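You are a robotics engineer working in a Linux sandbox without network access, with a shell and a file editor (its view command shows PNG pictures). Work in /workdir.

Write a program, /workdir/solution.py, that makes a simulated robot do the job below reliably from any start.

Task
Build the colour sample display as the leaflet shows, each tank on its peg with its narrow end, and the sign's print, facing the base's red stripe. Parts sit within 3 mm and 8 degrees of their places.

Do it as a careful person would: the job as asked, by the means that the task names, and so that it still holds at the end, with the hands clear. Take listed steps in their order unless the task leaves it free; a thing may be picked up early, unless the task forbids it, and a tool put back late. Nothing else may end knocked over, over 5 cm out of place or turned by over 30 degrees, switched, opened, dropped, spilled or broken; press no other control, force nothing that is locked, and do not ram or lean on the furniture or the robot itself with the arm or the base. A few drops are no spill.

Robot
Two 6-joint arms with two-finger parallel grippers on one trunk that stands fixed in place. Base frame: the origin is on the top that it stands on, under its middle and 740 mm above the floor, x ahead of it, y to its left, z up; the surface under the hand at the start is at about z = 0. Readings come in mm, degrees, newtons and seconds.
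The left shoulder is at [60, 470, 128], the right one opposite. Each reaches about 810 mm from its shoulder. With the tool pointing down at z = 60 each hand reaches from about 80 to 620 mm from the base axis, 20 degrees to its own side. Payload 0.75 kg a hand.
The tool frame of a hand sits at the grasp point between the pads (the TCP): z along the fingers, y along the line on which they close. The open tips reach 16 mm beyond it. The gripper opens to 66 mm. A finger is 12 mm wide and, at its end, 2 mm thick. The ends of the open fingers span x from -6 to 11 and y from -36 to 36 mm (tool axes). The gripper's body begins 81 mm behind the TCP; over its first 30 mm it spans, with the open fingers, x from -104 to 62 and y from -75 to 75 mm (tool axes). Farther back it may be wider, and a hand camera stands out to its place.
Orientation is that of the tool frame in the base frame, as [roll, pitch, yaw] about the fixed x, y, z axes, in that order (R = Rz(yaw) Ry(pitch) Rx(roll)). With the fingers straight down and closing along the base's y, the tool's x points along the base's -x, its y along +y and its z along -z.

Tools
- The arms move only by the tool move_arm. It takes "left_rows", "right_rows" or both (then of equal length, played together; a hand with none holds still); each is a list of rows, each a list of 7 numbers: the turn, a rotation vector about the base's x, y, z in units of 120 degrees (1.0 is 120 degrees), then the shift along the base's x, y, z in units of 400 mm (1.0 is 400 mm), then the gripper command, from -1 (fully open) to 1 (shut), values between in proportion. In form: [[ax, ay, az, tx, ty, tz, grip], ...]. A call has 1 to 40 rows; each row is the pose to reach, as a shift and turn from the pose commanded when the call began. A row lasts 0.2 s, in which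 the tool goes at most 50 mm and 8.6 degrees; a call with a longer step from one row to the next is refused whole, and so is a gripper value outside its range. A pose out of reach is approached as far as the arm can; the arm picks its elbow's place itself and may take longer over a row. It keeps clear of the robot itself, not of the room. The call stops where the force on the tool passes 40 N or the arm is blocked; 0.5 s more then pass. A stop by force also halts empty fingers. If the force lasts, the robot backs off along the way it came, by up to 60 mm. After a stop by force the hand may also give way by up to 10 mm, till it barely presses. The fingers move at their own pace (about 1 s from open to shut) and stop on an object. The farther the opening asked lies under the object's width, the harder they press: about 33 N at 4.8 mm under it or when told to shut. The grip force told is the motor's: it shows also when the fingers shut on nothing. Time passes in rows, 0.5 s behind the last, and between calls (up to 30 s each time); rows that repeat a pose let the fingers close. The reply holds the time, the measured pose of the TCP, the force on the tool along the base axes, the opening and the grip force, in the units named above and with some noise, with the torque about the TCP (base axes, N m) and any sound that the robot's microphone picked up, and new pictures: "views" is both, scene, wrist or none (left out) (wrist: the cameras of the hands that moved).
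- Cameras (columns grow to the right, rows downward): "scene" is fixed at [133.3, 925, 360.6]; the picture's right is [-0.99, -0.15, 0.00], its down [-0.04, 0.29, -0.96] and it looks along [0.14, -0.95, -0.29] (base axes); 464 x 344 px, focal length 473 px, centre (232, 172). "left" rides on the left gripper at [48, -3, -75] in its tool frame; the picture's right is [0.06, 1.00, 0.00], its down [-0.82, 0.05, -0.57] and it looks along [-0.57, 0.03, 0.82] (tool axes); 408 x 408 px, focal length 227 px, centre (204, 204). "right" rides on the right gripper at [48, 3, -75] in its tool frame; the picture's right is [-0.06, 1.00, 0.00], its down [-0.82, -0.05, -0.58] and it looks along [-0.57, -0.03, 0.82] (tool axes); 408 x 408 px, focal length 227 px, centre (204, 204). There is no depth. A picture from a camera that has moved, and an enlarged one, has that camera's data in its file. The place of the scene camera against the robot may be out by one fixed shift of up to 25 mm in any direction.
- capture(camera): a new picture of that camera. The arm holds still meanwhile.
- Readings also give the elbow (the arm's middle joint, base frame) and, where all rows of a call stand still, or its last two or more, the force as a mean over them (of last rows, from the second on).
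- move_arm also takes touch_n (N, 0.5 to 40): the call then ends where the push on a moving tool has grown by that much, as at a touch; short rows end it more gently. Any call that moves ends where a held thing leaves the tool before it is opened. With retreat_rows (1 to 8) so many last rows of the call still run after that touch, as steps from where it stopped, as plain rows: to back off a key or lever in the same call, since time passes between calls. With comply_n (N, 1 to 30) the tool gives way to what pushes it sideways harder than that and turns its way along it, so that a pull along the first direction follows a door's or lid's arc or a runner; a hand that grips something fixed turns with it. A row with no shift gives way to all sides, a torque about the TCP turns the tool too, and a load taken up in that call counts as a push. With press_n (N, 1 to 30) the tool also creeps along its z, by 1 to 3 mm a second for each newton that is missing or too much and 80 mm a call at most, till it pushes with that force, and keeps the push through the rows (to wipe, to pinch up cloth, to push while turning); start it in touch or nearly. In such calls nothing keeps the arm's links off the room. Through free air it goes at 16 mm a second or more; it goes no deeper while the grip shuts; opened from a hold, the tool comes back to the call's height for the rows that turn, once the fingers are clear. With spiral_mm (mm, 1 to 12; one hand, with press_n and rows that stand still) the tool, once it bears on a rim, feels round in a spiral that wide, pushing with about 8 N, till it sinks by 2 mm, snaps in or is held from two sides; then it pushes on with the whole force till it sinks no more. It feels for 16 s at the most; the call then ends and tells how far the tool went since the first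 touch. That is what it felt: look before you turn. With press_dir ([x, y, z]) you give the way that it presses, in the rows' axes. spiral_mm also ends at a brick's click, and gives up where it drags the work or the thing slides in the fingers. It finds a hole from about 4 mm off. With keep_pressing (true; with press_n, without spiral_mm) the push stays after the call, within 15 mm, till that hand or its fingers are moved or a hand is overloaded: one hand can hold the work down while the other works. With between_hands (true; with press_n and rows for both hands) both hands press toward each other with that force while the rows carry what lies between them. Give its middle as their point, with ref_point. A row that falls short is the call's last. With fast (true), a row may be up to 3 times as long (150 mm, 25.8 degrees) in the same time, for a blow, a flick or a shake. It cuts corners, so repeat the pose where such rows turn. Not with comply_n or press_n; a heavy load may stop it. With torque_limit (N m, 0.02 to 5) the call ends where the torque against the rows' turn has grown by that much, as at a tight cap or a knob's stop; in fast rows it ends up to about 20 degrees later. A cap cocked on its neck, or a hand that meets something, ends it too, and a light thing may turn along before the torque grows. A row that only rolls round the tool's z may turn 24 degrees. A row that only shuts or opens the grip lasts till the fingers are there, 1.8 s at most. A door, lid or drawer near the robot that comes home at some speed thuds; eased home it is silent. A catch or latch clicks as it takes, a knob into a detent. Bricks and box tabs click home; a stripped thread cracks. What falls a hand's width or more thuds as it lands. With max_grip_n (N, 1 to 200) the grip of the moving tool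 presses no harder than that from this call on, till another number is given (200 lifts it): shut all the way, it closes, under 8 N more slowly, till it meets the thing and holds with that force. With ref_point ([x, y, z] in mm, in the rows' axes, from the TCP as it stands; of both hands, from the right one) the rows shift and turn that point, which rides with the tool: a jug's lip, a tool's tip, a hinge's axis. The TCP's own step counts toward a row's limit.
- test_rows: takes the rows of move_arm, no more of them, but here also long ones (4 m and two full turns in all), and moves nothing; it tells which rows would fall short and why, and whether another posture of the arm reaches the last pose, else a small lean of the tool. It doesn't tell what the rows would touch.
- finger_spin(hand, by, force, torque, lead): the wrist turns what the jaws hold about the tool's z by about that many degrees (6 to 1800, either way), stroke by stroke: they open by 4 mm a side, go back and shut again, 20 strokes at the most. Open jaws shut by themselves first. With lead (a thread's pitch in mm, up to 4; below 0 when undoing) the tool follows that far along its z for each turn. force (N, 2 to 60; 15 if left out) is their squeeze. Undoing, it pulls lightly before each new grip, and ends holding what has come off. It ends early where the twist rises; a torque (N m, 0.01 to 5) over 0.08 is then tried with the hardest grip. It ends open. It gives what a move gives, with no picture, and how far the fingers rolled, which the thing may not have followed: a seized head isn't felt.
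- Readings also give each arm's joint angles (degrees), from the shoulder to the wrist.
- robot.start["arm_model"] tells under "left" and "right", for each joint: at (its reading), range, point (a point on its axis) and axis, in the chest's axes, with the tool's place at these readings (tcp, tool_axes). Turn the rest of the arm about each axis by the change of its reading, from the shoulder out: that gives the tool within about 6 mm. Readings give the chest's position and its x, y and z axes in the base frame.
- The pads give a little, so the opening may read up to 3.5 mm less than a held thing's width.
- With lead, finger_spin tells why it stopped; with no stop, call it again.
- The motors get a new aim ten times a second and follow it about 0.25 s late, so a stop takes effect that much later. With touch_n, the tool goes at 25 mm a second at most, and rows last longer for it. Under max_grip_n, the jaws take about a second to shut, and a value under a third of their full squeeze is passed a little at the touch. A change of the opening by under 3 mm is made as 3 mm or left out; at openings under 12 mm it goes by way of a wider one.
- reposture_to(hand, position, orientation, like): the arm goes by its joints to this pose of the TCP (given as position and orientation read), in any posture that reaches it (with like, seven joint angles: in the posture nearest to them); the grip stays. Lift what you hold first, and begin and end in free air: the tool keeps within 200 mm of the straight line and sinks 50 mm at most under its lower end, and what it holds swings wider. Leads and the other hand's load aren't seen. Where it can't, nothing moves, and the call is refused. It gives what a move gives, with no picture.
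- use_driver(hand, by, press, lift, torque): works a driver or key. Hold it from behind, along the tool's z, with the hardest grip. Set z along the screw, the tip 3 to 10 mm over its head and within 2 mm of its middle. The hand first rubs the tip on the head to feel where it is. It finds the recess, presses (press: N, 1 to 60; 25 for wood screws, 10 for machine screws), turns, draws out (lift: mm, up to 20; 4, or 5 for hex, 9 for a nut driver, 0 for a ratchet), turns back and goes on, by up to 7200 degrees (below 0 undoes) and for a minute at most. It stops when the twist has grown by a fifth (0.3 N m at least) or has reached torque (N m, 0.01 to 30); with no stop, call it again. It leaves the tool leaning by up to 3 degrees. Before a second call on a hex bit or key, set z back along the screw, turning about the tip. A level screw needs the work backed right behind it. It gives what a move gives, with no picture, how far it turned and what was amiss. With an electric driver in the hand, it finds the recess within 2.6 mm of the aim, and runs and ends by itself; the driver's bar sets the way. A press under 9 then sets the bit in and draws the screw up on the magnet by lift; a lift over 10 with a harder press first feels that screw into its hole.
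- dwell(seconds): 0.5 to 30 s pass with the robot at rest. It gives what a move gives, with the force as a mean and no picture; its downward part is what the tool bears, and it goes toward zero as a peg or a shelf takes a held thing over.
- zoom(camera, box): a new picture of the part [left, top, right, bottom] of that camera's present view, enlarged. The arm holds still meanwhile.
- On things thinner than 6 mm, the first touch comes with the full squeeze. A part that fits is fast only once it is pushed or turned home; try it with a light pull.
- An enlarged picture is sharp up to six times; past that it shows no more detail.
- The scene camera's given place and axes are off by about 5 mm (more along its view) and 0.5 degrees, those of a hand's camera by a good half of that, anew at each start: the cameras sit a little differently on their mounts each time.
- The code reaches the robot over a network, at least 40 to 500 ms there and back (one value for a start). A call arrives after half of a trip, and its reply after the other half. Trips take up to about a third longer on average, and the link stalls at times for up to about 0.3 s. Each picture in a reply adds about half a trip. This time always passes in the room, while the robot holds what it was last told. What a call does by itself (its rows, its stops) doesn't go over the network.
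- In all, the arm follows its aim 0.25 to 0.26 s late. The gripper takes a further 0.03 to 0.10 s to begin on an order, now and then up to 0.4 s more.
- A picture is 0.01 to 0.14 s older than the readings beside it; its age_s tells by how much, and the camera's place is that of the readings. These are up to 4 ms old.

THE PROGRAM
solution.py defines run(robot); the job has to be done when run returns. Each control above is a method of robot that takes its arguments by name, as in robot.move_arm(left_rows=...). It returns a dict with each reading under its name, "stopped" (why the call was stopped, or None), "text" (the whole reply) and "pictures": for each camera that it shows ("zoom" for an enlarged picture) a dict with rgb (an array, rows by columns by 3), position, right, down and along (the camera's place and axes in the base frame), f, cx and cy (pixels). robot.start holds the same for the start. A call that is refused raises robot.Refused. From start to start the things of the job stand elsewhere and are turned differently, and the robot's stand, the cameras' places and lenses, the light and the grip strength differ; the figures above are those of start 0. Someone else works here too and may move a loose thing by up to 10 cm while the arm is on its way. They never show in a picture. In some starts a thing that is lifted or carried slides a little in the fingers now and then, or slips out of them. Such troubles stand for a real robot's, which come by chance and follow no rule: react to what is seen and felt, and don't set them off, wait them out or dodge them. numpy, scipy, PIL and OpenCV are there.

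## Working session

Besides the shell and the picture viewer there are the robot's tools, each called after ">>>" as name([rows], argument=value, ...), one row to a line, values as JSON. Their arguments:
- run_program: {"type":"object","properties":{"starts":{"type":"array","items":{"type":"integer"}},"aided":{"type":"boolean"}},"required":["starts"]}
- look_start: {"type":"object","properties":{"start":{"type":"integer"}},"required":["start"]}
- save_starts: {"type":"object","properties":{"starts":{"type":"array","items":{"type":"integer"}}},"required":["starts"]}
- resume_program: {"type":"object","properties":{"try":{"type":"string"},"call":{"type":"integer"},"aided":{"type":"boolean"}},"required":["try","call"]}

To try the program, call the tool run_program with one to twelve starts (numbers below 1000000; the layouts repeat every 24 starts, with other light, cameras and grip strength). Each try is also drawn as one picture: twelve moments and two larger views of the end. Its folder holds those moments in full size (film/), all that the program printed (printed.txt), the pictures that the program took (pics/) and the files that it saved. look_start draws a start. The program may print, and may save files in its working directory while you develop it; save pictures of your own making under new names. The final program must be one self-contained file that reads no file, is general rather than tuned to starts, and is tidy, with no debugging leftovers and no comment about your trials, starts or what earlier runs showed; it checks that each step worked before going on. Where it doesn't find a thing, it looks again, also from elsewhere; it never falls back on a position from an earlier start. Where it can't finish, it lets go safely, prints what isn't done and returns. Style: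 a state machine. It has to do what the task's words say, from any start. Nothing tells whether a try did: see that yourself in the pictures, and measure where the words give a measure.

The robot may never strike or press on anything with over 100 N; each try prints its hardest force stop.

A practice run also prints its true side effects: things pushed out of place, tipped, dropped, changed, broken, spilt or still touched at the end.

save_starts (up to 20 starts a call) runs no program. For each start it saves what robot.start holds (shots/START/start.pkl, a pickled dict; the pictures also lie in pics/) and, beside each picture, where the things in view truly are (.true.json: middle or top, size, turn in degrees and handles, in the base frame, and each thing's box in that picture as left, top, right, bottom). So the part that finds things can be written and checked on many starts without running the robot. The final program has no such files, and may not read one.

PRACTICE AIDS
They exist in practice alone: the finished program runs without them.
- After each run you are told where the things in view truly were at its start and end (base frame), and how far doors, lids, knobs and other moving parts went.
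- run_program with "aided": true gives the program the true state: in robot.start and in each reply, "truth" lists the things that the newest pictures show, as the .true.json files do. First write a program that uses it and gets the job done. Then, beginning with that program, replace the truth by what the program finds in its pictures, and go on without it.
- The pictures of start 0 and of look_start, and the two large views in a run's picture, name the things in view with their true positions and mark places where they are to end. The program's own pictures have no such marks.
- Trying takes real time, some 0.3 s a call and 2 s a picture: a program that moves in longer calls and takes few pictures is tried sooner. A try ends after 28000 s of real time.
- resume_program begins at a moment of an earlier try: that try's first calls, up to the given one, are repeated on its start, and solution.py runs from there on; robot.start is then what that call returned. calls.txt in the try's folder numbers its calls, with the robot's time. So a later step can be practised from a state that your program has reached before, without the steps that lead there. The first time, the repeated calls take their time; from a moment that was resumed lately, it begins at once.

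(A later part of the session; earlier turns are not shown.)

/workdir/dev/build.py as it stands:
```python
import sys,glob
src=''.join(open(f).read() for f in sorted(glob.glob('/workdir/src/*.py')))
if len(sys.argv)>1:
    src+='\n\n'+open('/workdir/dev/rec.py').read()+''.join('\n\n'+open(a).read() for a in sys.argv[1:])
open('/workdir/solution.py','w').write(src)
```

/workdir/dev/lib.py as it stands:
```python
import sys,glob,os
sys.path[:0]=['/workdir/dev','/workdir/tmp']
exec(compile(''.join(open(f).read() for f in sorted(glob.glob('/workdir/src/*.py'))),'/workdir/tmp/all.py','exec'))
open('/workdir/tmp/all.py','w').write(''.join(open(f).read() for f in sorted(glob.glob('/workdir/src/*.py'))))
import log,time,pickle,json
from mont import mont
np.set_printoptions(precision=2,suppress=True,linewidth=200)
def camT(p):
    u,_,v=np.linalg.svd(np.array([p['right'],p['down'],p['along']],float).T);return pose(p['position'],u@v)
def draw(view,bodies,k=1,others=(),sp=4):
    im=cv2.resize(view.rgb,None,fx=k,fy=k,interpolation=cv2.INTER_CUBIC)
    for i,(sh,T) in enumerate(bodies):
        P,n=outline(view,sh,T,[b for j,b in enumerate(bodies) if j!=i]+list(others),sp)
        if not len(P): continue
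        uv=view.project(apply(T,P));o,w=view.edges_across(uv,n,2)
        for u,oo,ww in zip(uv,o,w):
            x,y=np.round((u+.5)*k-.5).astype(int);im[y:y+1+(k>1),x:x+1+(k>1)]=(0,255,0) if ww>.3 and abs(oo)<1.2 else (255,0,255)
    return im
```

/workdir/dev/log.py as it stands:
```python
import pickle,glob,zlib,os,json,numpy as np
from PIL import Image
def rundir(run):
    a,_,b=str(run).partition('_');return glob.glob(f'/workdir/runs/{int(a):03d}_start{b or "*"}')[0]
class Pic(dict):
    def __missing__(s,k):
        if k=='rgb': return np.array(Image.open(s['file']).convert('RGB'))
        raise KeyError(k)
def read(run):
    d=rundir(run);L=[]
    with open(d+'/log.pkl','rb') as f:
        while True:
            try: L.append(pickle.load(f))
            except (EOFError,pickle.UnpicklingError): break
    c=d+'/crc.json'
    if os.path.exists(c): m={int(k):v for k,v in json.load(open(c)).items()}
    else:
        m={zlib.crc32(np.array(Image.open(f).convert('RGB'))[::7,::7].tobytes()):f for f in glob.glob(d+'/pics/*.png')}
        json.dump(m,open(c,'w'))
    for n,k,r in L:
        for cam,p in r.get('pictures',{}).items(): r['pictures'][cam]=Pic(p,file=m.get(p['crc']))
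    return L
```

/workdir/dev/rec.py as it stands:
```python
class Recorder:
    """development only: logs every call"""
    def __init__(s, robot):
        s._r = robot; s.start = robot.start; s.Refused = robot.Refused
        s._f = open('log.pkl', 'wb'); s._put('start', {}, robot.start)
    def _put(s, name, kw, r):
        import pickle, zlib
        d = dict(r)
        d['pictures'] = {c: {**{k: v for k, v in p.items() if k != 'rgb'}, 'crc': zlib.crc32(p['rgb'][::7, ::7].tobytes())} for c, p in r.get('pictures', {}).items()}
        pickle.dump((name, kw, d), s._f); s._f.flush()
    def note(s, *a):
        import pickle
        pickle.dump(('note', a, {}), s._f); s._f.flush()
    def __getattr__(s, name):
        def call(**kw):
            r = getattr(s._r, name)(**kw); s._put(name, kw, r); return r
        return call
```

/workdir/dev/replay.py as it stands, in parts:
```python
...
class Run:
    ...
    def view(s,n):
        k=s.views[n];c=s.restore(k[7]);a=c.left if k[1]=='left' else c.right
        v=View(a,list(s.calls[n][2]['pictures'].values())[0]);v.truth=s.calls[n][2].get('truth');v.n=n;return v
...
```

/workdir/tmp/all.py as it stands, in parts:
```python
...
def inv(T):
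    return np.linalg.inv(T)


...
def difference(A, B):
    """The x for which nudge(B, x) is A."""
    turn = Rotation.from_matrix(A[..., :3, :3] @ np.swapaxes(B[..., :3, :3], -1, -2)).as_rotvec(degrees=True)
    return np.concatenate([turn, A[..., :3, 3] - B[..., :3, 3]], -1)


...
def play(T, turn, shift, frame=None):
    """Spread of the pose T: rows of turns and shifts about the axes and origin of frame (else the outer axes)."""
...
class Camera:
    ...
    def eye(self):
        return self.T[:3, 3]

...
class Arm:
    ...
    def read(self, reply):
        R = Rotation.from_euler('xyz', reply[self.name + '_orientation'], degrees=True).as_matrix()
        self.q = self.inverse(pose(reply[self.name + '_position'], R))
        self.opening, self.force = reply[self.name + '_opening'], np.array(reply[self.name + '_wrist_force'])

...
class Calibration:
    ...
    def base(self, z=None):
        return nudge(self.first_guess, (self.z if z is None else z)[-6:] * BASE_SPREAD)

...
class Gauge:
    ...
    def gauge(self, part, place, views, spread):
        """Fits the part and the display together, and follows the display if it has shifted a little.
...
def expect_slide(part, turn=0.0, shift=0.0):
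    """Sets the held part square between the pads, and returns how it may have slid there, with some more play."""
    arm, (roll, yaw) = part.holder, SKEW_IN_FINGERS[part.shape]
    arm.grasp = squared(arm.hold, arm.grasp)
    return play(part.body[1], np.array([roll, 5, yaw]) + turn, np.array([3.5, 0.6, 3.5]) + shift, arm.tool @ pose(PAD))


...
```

```bash
cd /workdir/dev; python3 - <<'E'
s=open('/workdir/runs/028_start169/trace.txt').read().split('== seat sign')[5].split('confirm')[0]
import re
print(re.sub(r'slid \[[^\]]*\]','',s))
E
ls *.py | tr '\n' ' '; grep -n "def " lib.py fake.py | head -20
```

```text
[395 705s]   observer True 2.1s
[397 705s]   gauge a0.90/251/1.7 a0.81/288/1.3 q 0.83/374  rel [-0.8 -0.4 -0.6  1.8  0.2 75.5] true (array([-0.2,  0.7, 75. ]), 1) 1.1s
[400 708s]   gauge a0.88/264/1.4 a0.80/250/0.4 q 0.78/332  rel [ 0.5  0.3 -0.1 -0.6  3.1 42.9] true (array([-2.9,  3.1, 41. ]), 0) 1.2s
[403 714s]   settle 3 steps, off 0.6 F 2.9
[407 719s]   press 4 steps [0.1 0.  0. ] -1.7 F [-0.3 -1.4  3. ]
[409 719s]   gauge a0.89/279/1.5 a0.82/199/0.9 q 0.76/310  rel [-0.3  0.  -0.   0.3 -0.2 18.2] true (array([-2.3, -0. , 16. ]), 0) 1.0s
[413 726s]   press 4 steps [-0.3  1.3  0. ] -4.3 F [-4.   4.9 -0.2]
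[415 726s]   gauge a0.85/255/0.9 a0.84/195/1.0 q 0.79/312  rel [ 0.1  0.4  0.3 -1.2 -0.2  2.3] true (array([-3.3,  0.1,  0. ]), 0) 1.2s
[420 733s]   gauge a0.90/311/0.8 a0.84/197/0.4 q 0.82/403  rel [-0.3 -0.4 -0.1 -0.3  0.1  0.5] true (array([-3.3,  0.1,  0. ]), 0) 1.1s
[420 733s]   
build.py c1.py c2.py c3.py c4.py c5.py d1.py d2.py d3.py e1.py ed.py f1.py f2.py f3.py fake.py g1.py g2.py g3.py g_base.py g_panel.py g_shelf.py g_tank.py k0.py l1.py lastpics.py lib.py log.py m1.py mkres.py p1.py p2.py p3.py p4.py p5.py q1.py q2.py q3.py q4.py r1.py r10.py r11.py r2.py r3.py r4.py r5.py r6.py r7.py r8.py r9.py rec.py replay.py res.py s1.py s2.py s3.py s4.py s5.py s6.py sl.py sl2.py sl3.py sm.py t1.py t2.py t3.py t4.py t5.py t6.py t7.py u1.py u2.py u3.py u4.py u5.py u6.py u7.py v0.py v1.py v2.py v3.py v4.py v5.py v6.py w1.py x1.py x10.py x11.py x2.py x3.py x4.py x5.py x6.py x7.py x8.py x9.py y1.py lib.py:8:def camT(p):
lib.py:10:def draw(view,bodies,k=1,others=(),sp=4):
fake.py:5:    def __init__(s,start=0):
fake.py:8:    def move_arm(s,**k):
fake.py:18:    def capture(s,camera):
fake.py:21:    def note(s,*a): pass
fake.py:22:def mkview(c,p,name,opening=66,other_q=None,other_opening=66):
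fake.py:27:def truth(L,which=0):
fake.py:36:def views_of(L,c):
```

```bash
cd /workdir/dev; sed -n 8,22p lib.py; cat > w2.py <<'E'
from replay import *
from PIL import Image
np.set_printoptions(precision=2,suppress=True,linewidth=200)
R=Run(sys.argv[1]);ims=[]
for n in map(int,sys.argv[2:]):
    V=[R.view(n-1),R.view(n)];c=R.cell;part=c.sign;G=Gauge(c);place=c.base.T@part.place
    held=part.holder is not None
    if held: sp=expect_slide(part)
    else: part.T=place;sp=play(place,(1,1,2),(1.5,1,.5),place)
    g=G.gauge(part,place,V,sp);ax=place[:3,0]
    print(n,held,'rel',difference(inv(g.place)@g.T,np.eye(4)),'sx',np.sqrt(ax@g.fit.covariance[3:,3:]@ax).round(2),'place shift',(inv(place)@g.place)[:3,3])
    ims+=[Image.fromarray(v.rgb).resize((380,380)) for v in V]
S=Image.new('RGB',(380*4,380*((len(ims)+3)//4)))
for i,im in enumerate(ims): S.paste(im,(380*(i%4),380*(i//4)))
S.save('../tmp/v.png')
E
cd ..; python3 dev/build.py; cd dev; python3 w2.py 28_169 400 409 415 420
```

```text
def camT(p):
    u,_,v=np.linalg.svd(np.array([p['right'],p['down'],p['along']],float).T);return pose(p['position'],u@v)
def draw(view,bodies,k=1,others=(),sp=4):
    im=cv2.resize(view.rgb,None,fx=k,fy=k,interpolation=cv2.INTER_CUBIC)
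    for i,(sh,T) in enumerate(bodies):
        P,n=outline(view,sh,T,[b for j,b in enumerate(bodies) if j!=i]+list(others),sp)
        if not len(P): continue
        uv=view.project(apply(T,P));o,w=view.edges_across(uv,n,2)
        for u,oo,ww in zip(uv,o,w):
            x,y=np.round((u+.5)*k-.5).astype(int);im[y:y+1+(k>1),x:x+1+(k>1)]=(0,255,0) if ww>.3 and abs(oo)<1.2 else (255,0,255)
    return im
400 True rel [ 0.52  0.29 -0.14 -0.59  3.15 42.87] sx 0.89 place shift [-0.32 -0.2   0.56]
409 True rel [-0.26  0.05 -0.02  0.32 -0.24 18.16] sx 0.96 place shift [-0.33  0.07  0.9 ]
415 True rel [ 0.13  0.41  0.27 -1.16 -0.22  2.28] sx 1.12 place shift [-0.14  0.17  0.39]
420 False rel [-0.28 -0.35 -0.13 -0.29  0.09  0.53] sx 1.17 place shift [0.25 0.41 0.19]
```

View /workdir/tmp/v.png

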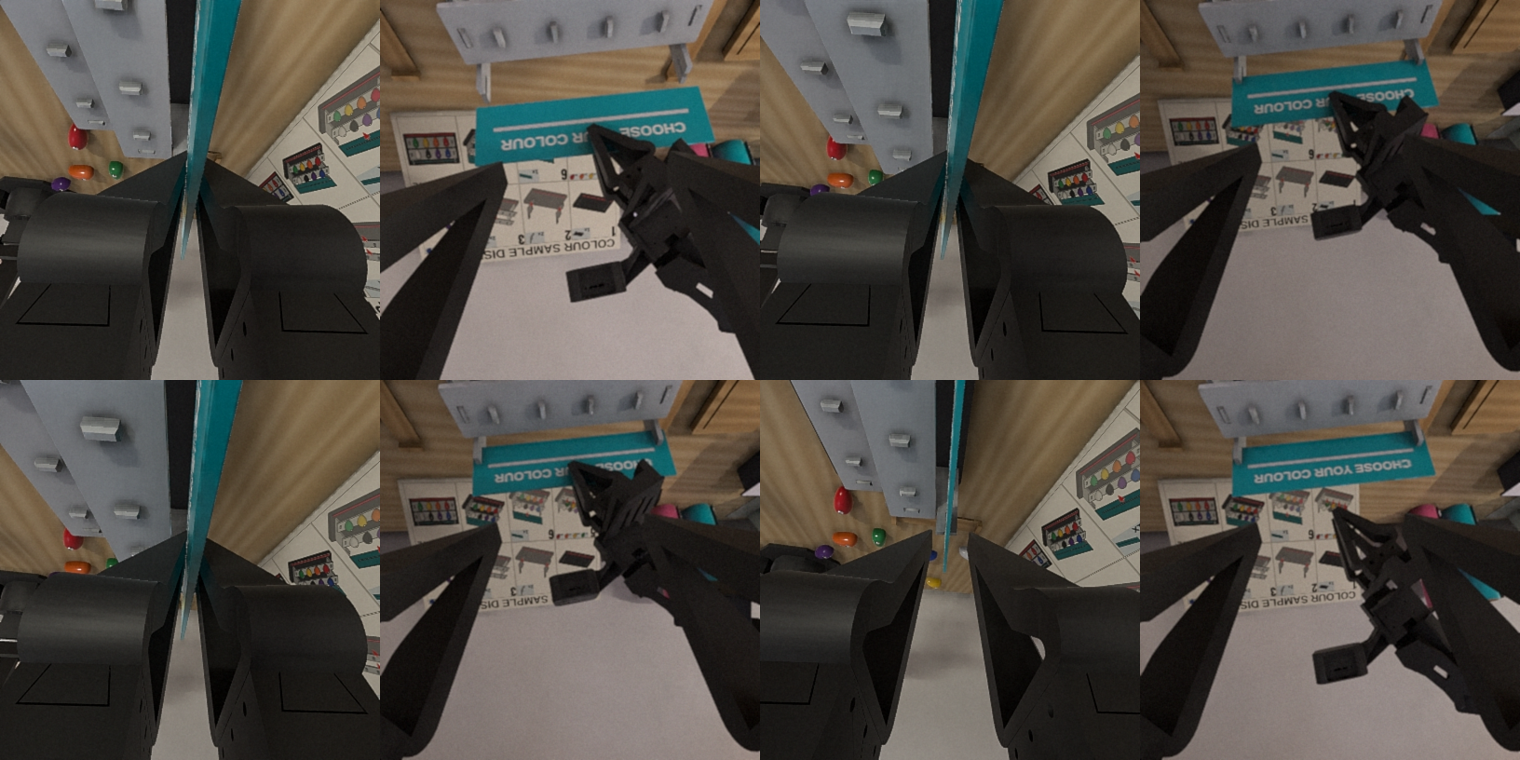

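```bash
cd /workdir && wc -l src/*.py && cat src/j_gauge.py
```

```text
   124 src/a_geom.py
   215 src/b_shapes.py
   282 src/c_fit.py
   343 src/d_arm.py
   185 src/e_find.py
   203 src/f_cell.py
    71 src/g_calibrate.py
   293 src/h_scout.py
   268 src/i_plan.py
   146 src/j_gauge.py
   185 src/k_hands.py
   169 src/l_builder.py
  2484 total


# ----------------------------------------------------------------------------------------------
# Gauging a part against the display. Turns and shifts are given as (degrees, mm).
# ----------------------------------------------------------------------------------------------
PLAY = {BASE: (0, 0), PANEL: ((0.15, 1, 0.5), (0.5, 0.5, 0.2)), SHELF: ((0.5, 0.1, 0.25), (0.6, 0.6, 0.2))}
DRIFT, CAMERA_PLAY = ((0.02, 0.02, 0.2), (0.7, 0.7, 0.05)), (0.2, 1.0)


class Gauging:
    """The part's fit and its place as one camera sees them, and how far the part's key points are from theirs.

    Tabs and pegs centre a part that is down on them, and the frame sways with the hand. Only the sign can be down
    and yet adrift along its slots. It may be let go a little high, as it then drops home in them.
    """

    def __init__(self, part, fit, place):
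        keys = FITTINGS[part.shape].keys
        offsets = apply(inv(place) @ fit.T, keys) - keys
        self.fit, self.T, self.place = fit, fit.T, place
        self.lowest, self.height = np.sort(offsets[:, 2])
        self.aside, self.turn = np.linalg.norm(offsets[:, :2], axis=1).max(), norm(difference(fit.T, place)[:3])
        self.adrift = abs(offsets[0, 0]) * (part.shape is SIGN)
        self.highest = 4.3 if part.shape is SIGN and part.holder is not None else 2.8

    def home(self, allowance=0.0):
        return max(self.height - self.highest, self.adrift - 1.2) < allowance and self.aside < 7 and self.turn < 7

    def slid_home(self, height):
        """The part's pose once it is moved, in the plane of its slots only, to that height over its place."""
        x = difference(inv(self.place) @ self.T, np.eye(4))
        return self.place @ nudge(pose(height * Z), x * (1, 0, 1, 0, 1, 0))


class Gauge:
    def __init__(self, cell):
        self.cell = cell

    def frame(self, part):
        """The base, panels and shelves that stand round the part: the things, and their bodies."""
        cell = self.cell
        things = [thing for thing in cell.panels + cell.shelves if thing.seated and thing is not part]
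        slots = [x for x in SLOTS if all(thing.place[0, 3] != x for thing in things)]
        return [cell.base] + things, [(base_shape(slots), cell.base.T)] + [thing.body for thing in things]

    def post_observer(self, arm, part, place, worker):
        """Takes a free arm to where its camera best shows the part at its place. False if there is no such spot."""
        def worth(camera):
            way = unit(camera.eye - keys.mean(0))
            errors = [pose_error(camera, shape, T, others + [(part.shape, above)] + frame, keys, across)
                      for shape, T in [(part.shape, above)] + bearers]
            beside_own = norm(np.cross(way, unit(own_eye - keys.mean(0)))) if part.shape is TANK else 1
            return np.clip(2 * way[2], 0.05, 1) ** 3 * beside_own / (0.3 + norm(errors)) ** 2

        cell, fitting = self.cell, FITTINGS[part.shape]
        things, frame = self.frame(part)
        above, others = shifted(place, (fitting.depth + 10) * Z), cell.bodies(part, *things)
        own_eye = arm.other.camera_at(worker[-1])[:3, 3]
        keys, across = apply(above, fitting.keys), np.diag(fitting.weights) @ place[:3, :3].T
        bearers = [frame[k] for k in set(nearest_bodies(apply(place, fitting.keys), frame))]
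        arm.set_opening(MAX_OPENING)
        qs = cell.viewpoints(arm, keys.mean(0)[None], (230, 430), 120)
        for q in worker if len(qs) else []:
            qs = qs[gaps(arm.spheres(qs, MAX_OPENING), arm.other.bodies(q), 60.0) > 2 * MARGIN]
        return cell.go_to_best(arm, qs[:60], worth)

    def look(self, part, arms):
        """These arms' views of the part and of what stands round it."""
        cell, (shape, T) = self.cell, part.body
        nearby = np.vstack([apply(P, body.skin) for body, P in self.frame(part)[1]])
        nearby = nearby[np.linalg.norm(nearby - apply(T, shape.middle), axis=1) < (110 if shape is TANK else 220)]
        return [cell.look(arm, np.vstack([round_about(part, 8), nearby])) for arm in arms]

    def gauge(self, part, place, views, spread):
        """Fits the part and the display together, and follows the display if it has shifted a little.

        What may be off: the part by its spread, the display, each piece of it, and each camera. A part that is held
        goes with the first view's camera.
        """
        def pieces(part_pose):
            return [(view, *body, [(shape, part_pose), *frame[:k], *frame[k + 1:], *others], drift + plays[k] - camera)
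                    for view, camera in zip(views, cameras) for k, body in enumerate(frame)]

        cell, (shape, T) = self.cell, part.body
        (things, frame), base, centre = self.frame(part), cell.base.T, T[:3, 3]
        others, origin = cell.bodies(part, *things), pose(centre)
        spreads = [spread, play(origin, *DRIFT, base),
                   *(play(origin, *PLAY[thing.shape], thing.T) for thing in things),
                   *(play(origin, *CAMERA_PLAY, view.T) for view in views)]
        (own, drift), plays, cameras = np.split(np.eye(len(spreads)), [2, 2 + len(things)])
        carrier = drift if part.holder is None else cameras[0]

        x, whole = np.zeros((len(spreads), 6)), Group([(body, inv(base) @ P) for body, P in frame])
        for view, camera in zip(views, cameras):
            fit = locate([view], whole, base, play(base, 0.3, 1.8, origin), [(shape, T)] + others, 0.7)
            if fit.quality < 0.4 and fit.score < -30:
                raise DisplayMoved('the display is not where it was')
            x -= np.outer(camera, difference(fit.T @ inv(base) @ origin, origin))
        x = relate(pieces(T), spreads, x, centre, (3, 2))[0]

        carried = motion(carrier @ x, centre) @ T
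        fit = locate_widely([view.moved(motion(camera @ x, centre)) for view, camera in zip(views, cameras)],
                            shape, carried, spread, frame + others)
        x[0] = difference(fit.T, carried)
        spreads[0] = spread * max(0.5, np.sqrt(x[0] @ information_of(spread) @ x[0]) / 2)
        sightings = [(view, shape, T, frame + others, own + carrier - camera) for view, camera in zip(views, cameras)]
        x, covariance, agreements = relate(sightings + pieces(fit.T), spreads, x, centre, (3, 2, 2))

        keys = apply(place, FITTINGS[shape].keys)
        ends = np.array([apply(motion((drift + plays[k] - cameras[0]) @ x, centre), key)
                         for key, k in zip(keys, nearest_bodies(keys, frame))])
        yaw = np.cross(unit(keys[1] - keys[0]), unit(ends[1] - ends[0]))[2] / RAD
        cell.move_display(motion(drift @ x, centre) @ base)
        fit = Fit(motion((own + carrier - cameras[0]) @ x, centre) @ T, covariance[:6, :6],
                  np.concatenate(agreements[:len(views)]))
        return Gauging(part, fit, motion(np.r_[yaw * Z, (ends - keys).mean(0)], keys.mean(0)) @ place)

    def confirm(self, part, arms):
        """Whether these arms' cameras show a part that no hand holds at home. Its pose is brought up to date."""
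        def gauged(turn, shift):
            part.T = place = self.cell.base.T @ part.place
            return self.gauge(part, place, views, play(place, turn, shift, place))

        part.T, part.seated = self.cell.base.T @ part.place, False
        views = self.look(part, arms)
        seen = gauged((1, 1, 2), (1.5, 1, 0.5))
        if seen.fit.quality < 0.6 or not seen.home(0.8):
            free = gauged(4, 3)
            seen = free if free.fit.quality > seen.fit.quality + 0.1 or not seen.home(0.8) else seen
        part.seated = seen.fit.quality > 0.45 and seen.home(0.8)
        part.T = self.cell.base.T @ part.place if part.seated else seen.T
        return part.seated


def nearest_bodies(points, bodies):
    return np.argmin([shape.distances(apply(inv(T), points)) for shape, T in bodies], 0)


def locate_widely(views, shape, T, spread, others=()):
    """The shape's fit within the spread, or beyond it if the fit there is clearly better."""
    fit = locate(views, shape, T, spread, others, 0.72)
    if fit.quality < 0.7 or fit.weakest < 0.3:
        wider = locate(views, shape, T, 3 * spread, others, 0.9)
        if wider.quality + 0.1 * wider.weakest > fit.quality + 0.1 * fit.weakest + 0.08:
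            return wider
    return fit
```

```bash
cd /workdir && cat src/k_hands.py
```

```text
# ----------------------------------------------------------------------------------------------
# Handling: picking a part up, passing it on, and seating it. A step that doesn't work raises a Setback.
# ----------------------------------------------------------------------------------------------
PAD_KEYS = PAD + np.outer((-12, 12), X)
SKEW_IN_FINGERS = {PANEL: (0.6, 0.5), SIGN: (0.5, 0.5), SHELF: (2.5, 0.5), TANK: (2, 3)}
SEATING_TRIES = 7


def squared(hold, grasp):
    """The grasp as flat pads allow it: the hold's own, slid and turned in their plane only."""
    slide = pose(-PAD) @ inv(hold.grasp) @ grasp @ pose(PAD)
    turn = ry(np.degrees(np.arctan2(slide[0, 2], slide[2, 2])))
    return hold.grasp @ pose(PAD + slide[:3, 3] * (1, 0, 1), turn) @ pose(-PAD)


def expect_slide(part, turn=0.0, shift=0.0):
    """Sets the held part square between the pads, and returns how it may have slid there, with some more play."""
    arm, (roll, yaw) = part.holder, SKEW_IN_FINGERS[part.shape]
    arm.grasp = squared(arm.hold, arm.grasp)
    return play(part.body[1], np.array([roll, 5, yaw]) + turn, np.array([3.5, 0.6, 3.5]) + shift, arm.tool @ pose(PAD))


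def find_in_hand(part, view, spread):
    """Whether the view shows the held part within the spread. If so, the grasp on it is brought up to date."""
    fit = locate_widely([view], *part.body, spread)
    if fit.quality > 0.48:
        part.holder.grasp = inv(fit.T) @ part.holder.tool
    return fit.quality > 0.48


class Hands:
    def __init__(self, cell, scout, planner):
        self.cell, self.scout, self.planner, self.gauge = cell, scout, planner, Gauge(cell)

    def reach(self, arm, tool):
        """Travels to a pose from which close work begins, and to which the hand goes back after it."""
        if not self.cell.travel(arm, arm.joints_for(tool)):
            raise Setback('no free way')
        arm.way_out = tool

    def withdraw(self, arm):
        way_out, arm.way_out = arm.way_out, None
        if way_out is not None:
            arm.go(way_out, 0.5)

    def close_on(self, part, T, hold, tool, up):
        """Brings the open fingers in along -up to the tool pose and shuts them on the part at T."""
        arm = hold.arm
        arm.go(shifted(tool, 9 * up), 0.5)
        if arm.settle(tool, PAD_KEYS, up, 1.4) > 4.5:
            raise Setback('the fingers did not get round the part')
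        arm.set_opening(0)
        if not arm.grips(hold.width):
            raise Setback('the fingers did not shut on the part')
        arm.part, arm.hold, arm.grasp, part.holder = part, hold, squared(hold, inv(T) @ arm.tool), arm

    def let_go(self, arm):
        arm.relax()
        part, arm.part = arm.part, None
        if part.holder is arm:
            part.T, part.holder = part.body[1], None
        arm.set_opening(opening_for(arm.hold.width))

    def check_grip(self, arm):
        if not arm.grips(arm.hold.width):
            raise Setback('the part has left the fingers')

    def check_room(self, part, T, hold):
        if not self.planner.suits(part, T, hold):
            raise Setback('the part has shifted too far for this hold')

    def pick(self, part, hold):
        arm, fallen = hold.arm, self.scout.wary and part.shape is SHELF
        arm.set_opening(opening_for(hold.width))
        for _ in range(3):
            planned, tool = part.T, off_the_table(part.T @ hold.grasp, hold.width)
            self.reach(arm, shifted(tool, HOVER * way_in(tool)))
            view = self.cell.look(arm, round_about(part, 12))
            if not self.scout.recognise(part, view, [planned], lambda T: 0.6 * part.kind.spread(T), fallen):
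                raise Setback('the part is not where it was')
            if norm(difference(part.T @ hold.grasp, planned @ hold.grasp)) < 10:
                break
            self.check_room(part, part.T, hold)
        tool = off_the_table(part.T @ hold.grasp, hold.width)
        arm.way_out = shifted(tool, HOVER * way_in(tool))
        self.close_on(part, part.T, hold, tool, way_in(tool))
        part.source, arm.way_out = part.T, shifted(tool, HOVER * Z)
        arm.go(shifted(tool, 20 * Z), 0.3)
        self.withdraw(arm)
        self.check_grip(arm)

    def hand_over(self, part, meeting, take):
        """The taker first looks from aside, since on its way in it sees a flat part only edge-on."""
        giver, taker = part.holder, take.arm
        self.reach(giver, meeting @ giver.grasp)
        giver.way_out = None
        view = self.scout.look_closely(taker, part)
        known = view is not None and find_in_hand(part, view, expect_slide(part, 0.5, 1.5))
        taker.set_opening(opening_for(take.width))
        self.check_grip(giver)
        self.reach(taker, part.body[1] @ take.grasp @ pose(-HOVER * Z))
        spread = play(part.body[1], 0.8, 2) if known else expect_slide(part, 0.5, 1.5)
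        if not find_in_hand(part, self.cell.look(taker, round_about(part, 12)), spread):
            raise Setback('the part does not show in the other hand')
        tool = part.body[1] @ take.grasp
        spheres = placed(tool[None], hand_spheres(opening_for(take.width)))
        if gaps(spheres, giver.bodies())[0] < 4 or taker.room(tool) < 1:
            raise Setback('the part has slid too far for this hold')
        taker.way_out = tool @ pose(-HOVER * Z)
        self.close_on(part, tool @ inv(take.grasp), take, tool, -tool[:3, 2])
        taker.way_out, giver.way_out = None, giver.tool @ pose(-HOVER * Z)
        self.let_go(giver)
        self.withdraw(giver)
        self.check_grip(taker)

    def set_down(self, part, spot):
        arm = part.holder
        self.reach(arm, shifted(spot @ arm.grasp, HOVER * Z))
        self.check_grip(arm)
        find_in_hand(part, self.cell.look(arm, round_about(part, 10)), expect_slide(part))
        arm.grasp = squared(arm.hold, arm.grasp)
        self.check_room(part, spot, present_hold(arm))
        tool = off_the_table(spot @ arm.grasp, arm.hold.width)
        arm.go(shifted(tool, 10 * Z), 0.4)
        arm.press(shifted(tool, -2 * Z), PAD_KEYS)
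        self.let_go(arm)
        part.T = spot
        self.withdraw(arm)

    def seat(self, part, place):
        """Puts the part in, gauging it against the display on the way, and lets go once it is home."""
        def tool_at(height, aside=0):
            return shifted(seen.place @ arm.grasp, cell.base.T[:3, :3] @ (fitting.approach(height) + aside))

        def gauged():
            self.check_grip(arm)
            views, spread = self.gauge.look(part, arms), expect_slide(part)
            gauging = self.gauge.gauge(part, cell.base.T @ spot, views, spread)
            if gauging.fit.quality < 0.45 or gauging.fit.found < 15:
                raise BadHold('the part does not show in the hand')
            arm.grasp = inv(gauging.T) @ arm.tool
            return gauging

        def post_observer():
            stages = [arm.joints_for(shifted(place @ arm.grasp, height * Z)) for height in (HOVER, 0)]
            if len(arms) == 1 and self.gauge.post_observer(arm.other, part, place, stages):
                arms.append(arm.other)

        cell, arm, fitting = self.cell, part.holder, FITTINGS[part.shape]
        arms, spot, depth = [arm], inv(cell.base.T) @ place, fitting.depth
        self.reach(arm, shifted(place @ arm.grasp, cell.base.T[:3, :3] @ fitting.approach(HOVER)))
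        if part.shape is not TANK:
            post_observer()
        seen = gauged()
        for attempt in range(SEATING_TRIES):
            self.check_room(part, place, present_hold(arm))
            arm.way_out = tool_at(HOVER)
            arm.go(tool_at(depth + 14), 0.5)
            if attempt == 1:
                post_observer()
            seen, aside = gauged(), (attempt > 1) * cell.rng.normal(0, 0.9, 3) * (part.shape is not SIGN, 1, 0)
            keys = apply(inv(arm.grasp), fitting.keys)
            arm.settle(tool_at(depth + 2.5, aside), keys, Z, 0.9)
            arm.press(tool_at(0 if depth < 15 else depth - 8, aside), keys)
            seen = gauged()
            for _ in range(4):
                if seen.home() or seen.height > depth - 3.5 or seen.aside > 8:
                    break
                keys = apply(inv(arm.grasp), fitting.keys)
                if part.shape is SIGN and seen.height < 8:
                    arm.settle(seen.slid_home(0.8) @ arm.grasp, keys, Z, 0.6, touching=True)
                else:
                    arm.press(tool_at(6 * (part.shape is SIGN)), keys)
                seen = gauged()
            if seen.home():
                break
            arm.go(shifted(arm.tool, (depth + 2 - min(seen.lowest, depth - 3)) * Z), 0.3)
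        else:
            raise BadHold('the part does not go in')
        self.let_go(arm)
        self.withdraw(arm)
        if not self.gauge.confirm(part, arms):
            raise Setback('the part is not home')
```

```bash
cd /workdir && cat src/l_builder.py
```

```text
# ----------------------------------------------------------------------------------------------
# The job, as a state machine: each state is a method that returns the next one
# ----------------------------------------------------------------------------------------------
SURVEY_VIEWS, SIGHTINGS, MAX_SETBACKS = 6, 8, 12


class Builder:
    def __init__(self, robot):
        self.cell = Cell(robot)
        self.scout = Scout(self.cell)
        self.planner = Planner(self.cell, self.scout)
        self.hands = Hands(self.cell, self.scout, self.planner)
        self.part = self.plan = None
        self.setbacks, self.abandoned = collections.Counter(), {}

    def run(self):
        state = self.survey
        while state is not None:
            try:
                state = state()
            except Setback as setback:
                state = self.recover(setback)

    # Getting ready
    def survey(self):
        for arm in self.cell.arms:
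            self.scout.survey(arm, SURVEY_VIEWS)
        return self.calibrate

    def calibrate(self):
        cell, scout = self.cell, self.scout
        calibration = scout.first_sighting()
        if calibration is None or not all(scout.calibrate(arm, calibration, SIGHTINGS) for arm in cell.arms[::-1]):
            raise Setback('the base was not seen well enough')
        cell.base.T = calibration.base()
        for view in scout.views:
            view.follow_calibration()
        return self.take_stock

    def take_stock(self):
        cell, scout = self.cell, self.scout
        scout.measure_walls()
        cell.leaflet.T = scout.identify(cell.leaflet, scout.views)
        self.find_rack()
        for part in cell.shelves + sorted(cell.tanks, key=lambda tank: tank.colour in SHADES):
            part.T = scout.identify(part, scout.views)
        return self.choose_part

    def find_rack(self):
        if not self.scout.find_rack():
            raise Setback('the rack was not found')
        return self.find_part

    # One part after the other, in the leaflet's order
    def choose_part(self):
        cell = self.cell
        frame_stands = not any(part in self.abandoned for part in cell.panels + cell.shelves)
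        self.plan = None
        self.part = next((part for part in cell.parts if not part.seated and part not in self.abandoned), None)
        return self.find_part if self.part is not None and frame_stands else self.finish

    def find_part(self):
        part, cell = self.part, self.cell
        if part in cell.racked and self.setbacks[part] < 4:
            if part.T is None or not self.scout.inspect(part)[0]:
                raise RackMoved('it is not in the rack')
        elif not self.scout.find(part):
            self.setbacks[part] += MAX_SETBACKS // 3
            raise Setback('it was not found')
        found, place = part.T, cell.base.T @ part.place
        if norm(found[:3, 3] - place[:3, 3]) < 5:
            if self.hands.gauge.confirm(part, [self.scout.looked_last]):
                return self.choose_part
            part.T = found
        return self.make_plan

    def find_display(self):
        base, stood = self.cell.base, self.cell.base.T
        self.cell.move_display(on_table(base.T) if self.scout.find(base) else stood)
        return self.find_part if self.part.holder is None else self.make_plan

    def make_plan(self):
        self.plan = self.planner.plan(self.part)
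        if self.plan is None:
            self.setbacks[self.part] += 1
            raise Setback('there is no way to take it to its place')
        if self.part.holder is None:
            return self.pick
        return self.hand_over if self.plan.taker else self.seat if self.plan.rest is None else self.relay

    def pick(self):
        self.hands.pick(self.part, self.plan.hold)
        return self.make_plan

    def hand_over(self):
        self.hands.hand_over(self.part, self.plan.goal, self.plan.taker)
        return self.make_plan

    def relay(self):
        self.hands.set_down(self.part, self.plan.goal)
        self.part.T = self.plan.rest
        self.setbacks[self.part] += 1
        if self.setbacks[self.part] > MAX_SETBACKS:
            raise Setback('it does not come to lie so that it can be fitted')
        return self.find_part

    def seat(self):
        self.hands.seat(self.part, self.plan.goal)
        return self.choose_part

    # When a step fails
    def recover(self, setback):
        """Frees the hands from their close work, and picks the state in which to go on."""
        part = self.part
        self.setbacks[part] += MAX_SETBACKS // 3 if isinstance(setback, Bump) else 1
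        self.scout.wary = True
        if self.plan is not None:
            self.planner.failed.append((part, self.plan.hold))
            self.plan = None
        for arm in self.cell.arms:
            try:
                if arm.part is not None and not arm.grips(arm.hold.width):
                    self.hands.let_go(arm)
                    if part.holder is None:
                        part.near, part.T = part.T, self.cell.landing(part)
                elif arm.part is None and arm.grip == 1:
                    arm.set_opening(opening_for(arm.opening + 5))
                self.hands.withdraw(arm)
            except Setback:
                self.setbacks[part] += 1
        if self.setbacks[part] > MAX_SETBACKS:
            self.abandoned[part] = str(setback)
            return self.finish if part is None else self.put_aside
        if part is None:
            return self.survey if self.cell.base.T is None else self.take_stock
        if isinstance(setback, DisplayMoved):
            return self.find_display
        if isinstance(setback, RackMoved):
            return self.find_rack
        if isinstance(setback, BadHold) and part.holder is not None and part.shape in (TANK, SHELF):
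            return self.put_aside
        return self.find_part if part.holder is None else self.make_plan

    def put_aside(self):
        """Puts a part that can't be placed as it is held back where it came from, or on the table."""
        part = self.part
        if part.holder is not None and self.setbacks[part] < 2 * MAX_SETBACKS:
            spot = self.planner.resting_place(part)
            if spot is not None:
                self.hands.set_down(part, spot)
        return self.choose_part if part.holder is None else self.finish if part in self.abandoned else self.make_plan

    def finish(self):
        for arm in self.cell.arms:
            try:
                self.cell.travel(arm, PARKED)
            except Setback as setback:
                print(f'The {arm.name} arm was not parked: {setback}.')
            if arm.part is not None:
                print(f'The {arm.name} hand keeps hold of the {arm.part.name}, as there is no safe spot to leave it.')
        for part in self.cell.parts:
            if not part.seated:
                print(f'Not done: {part.name}, {self.abandoned.get(part, "as an earlier step is not done")}.')


def run(robot):
    Builder(robot).run()
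```

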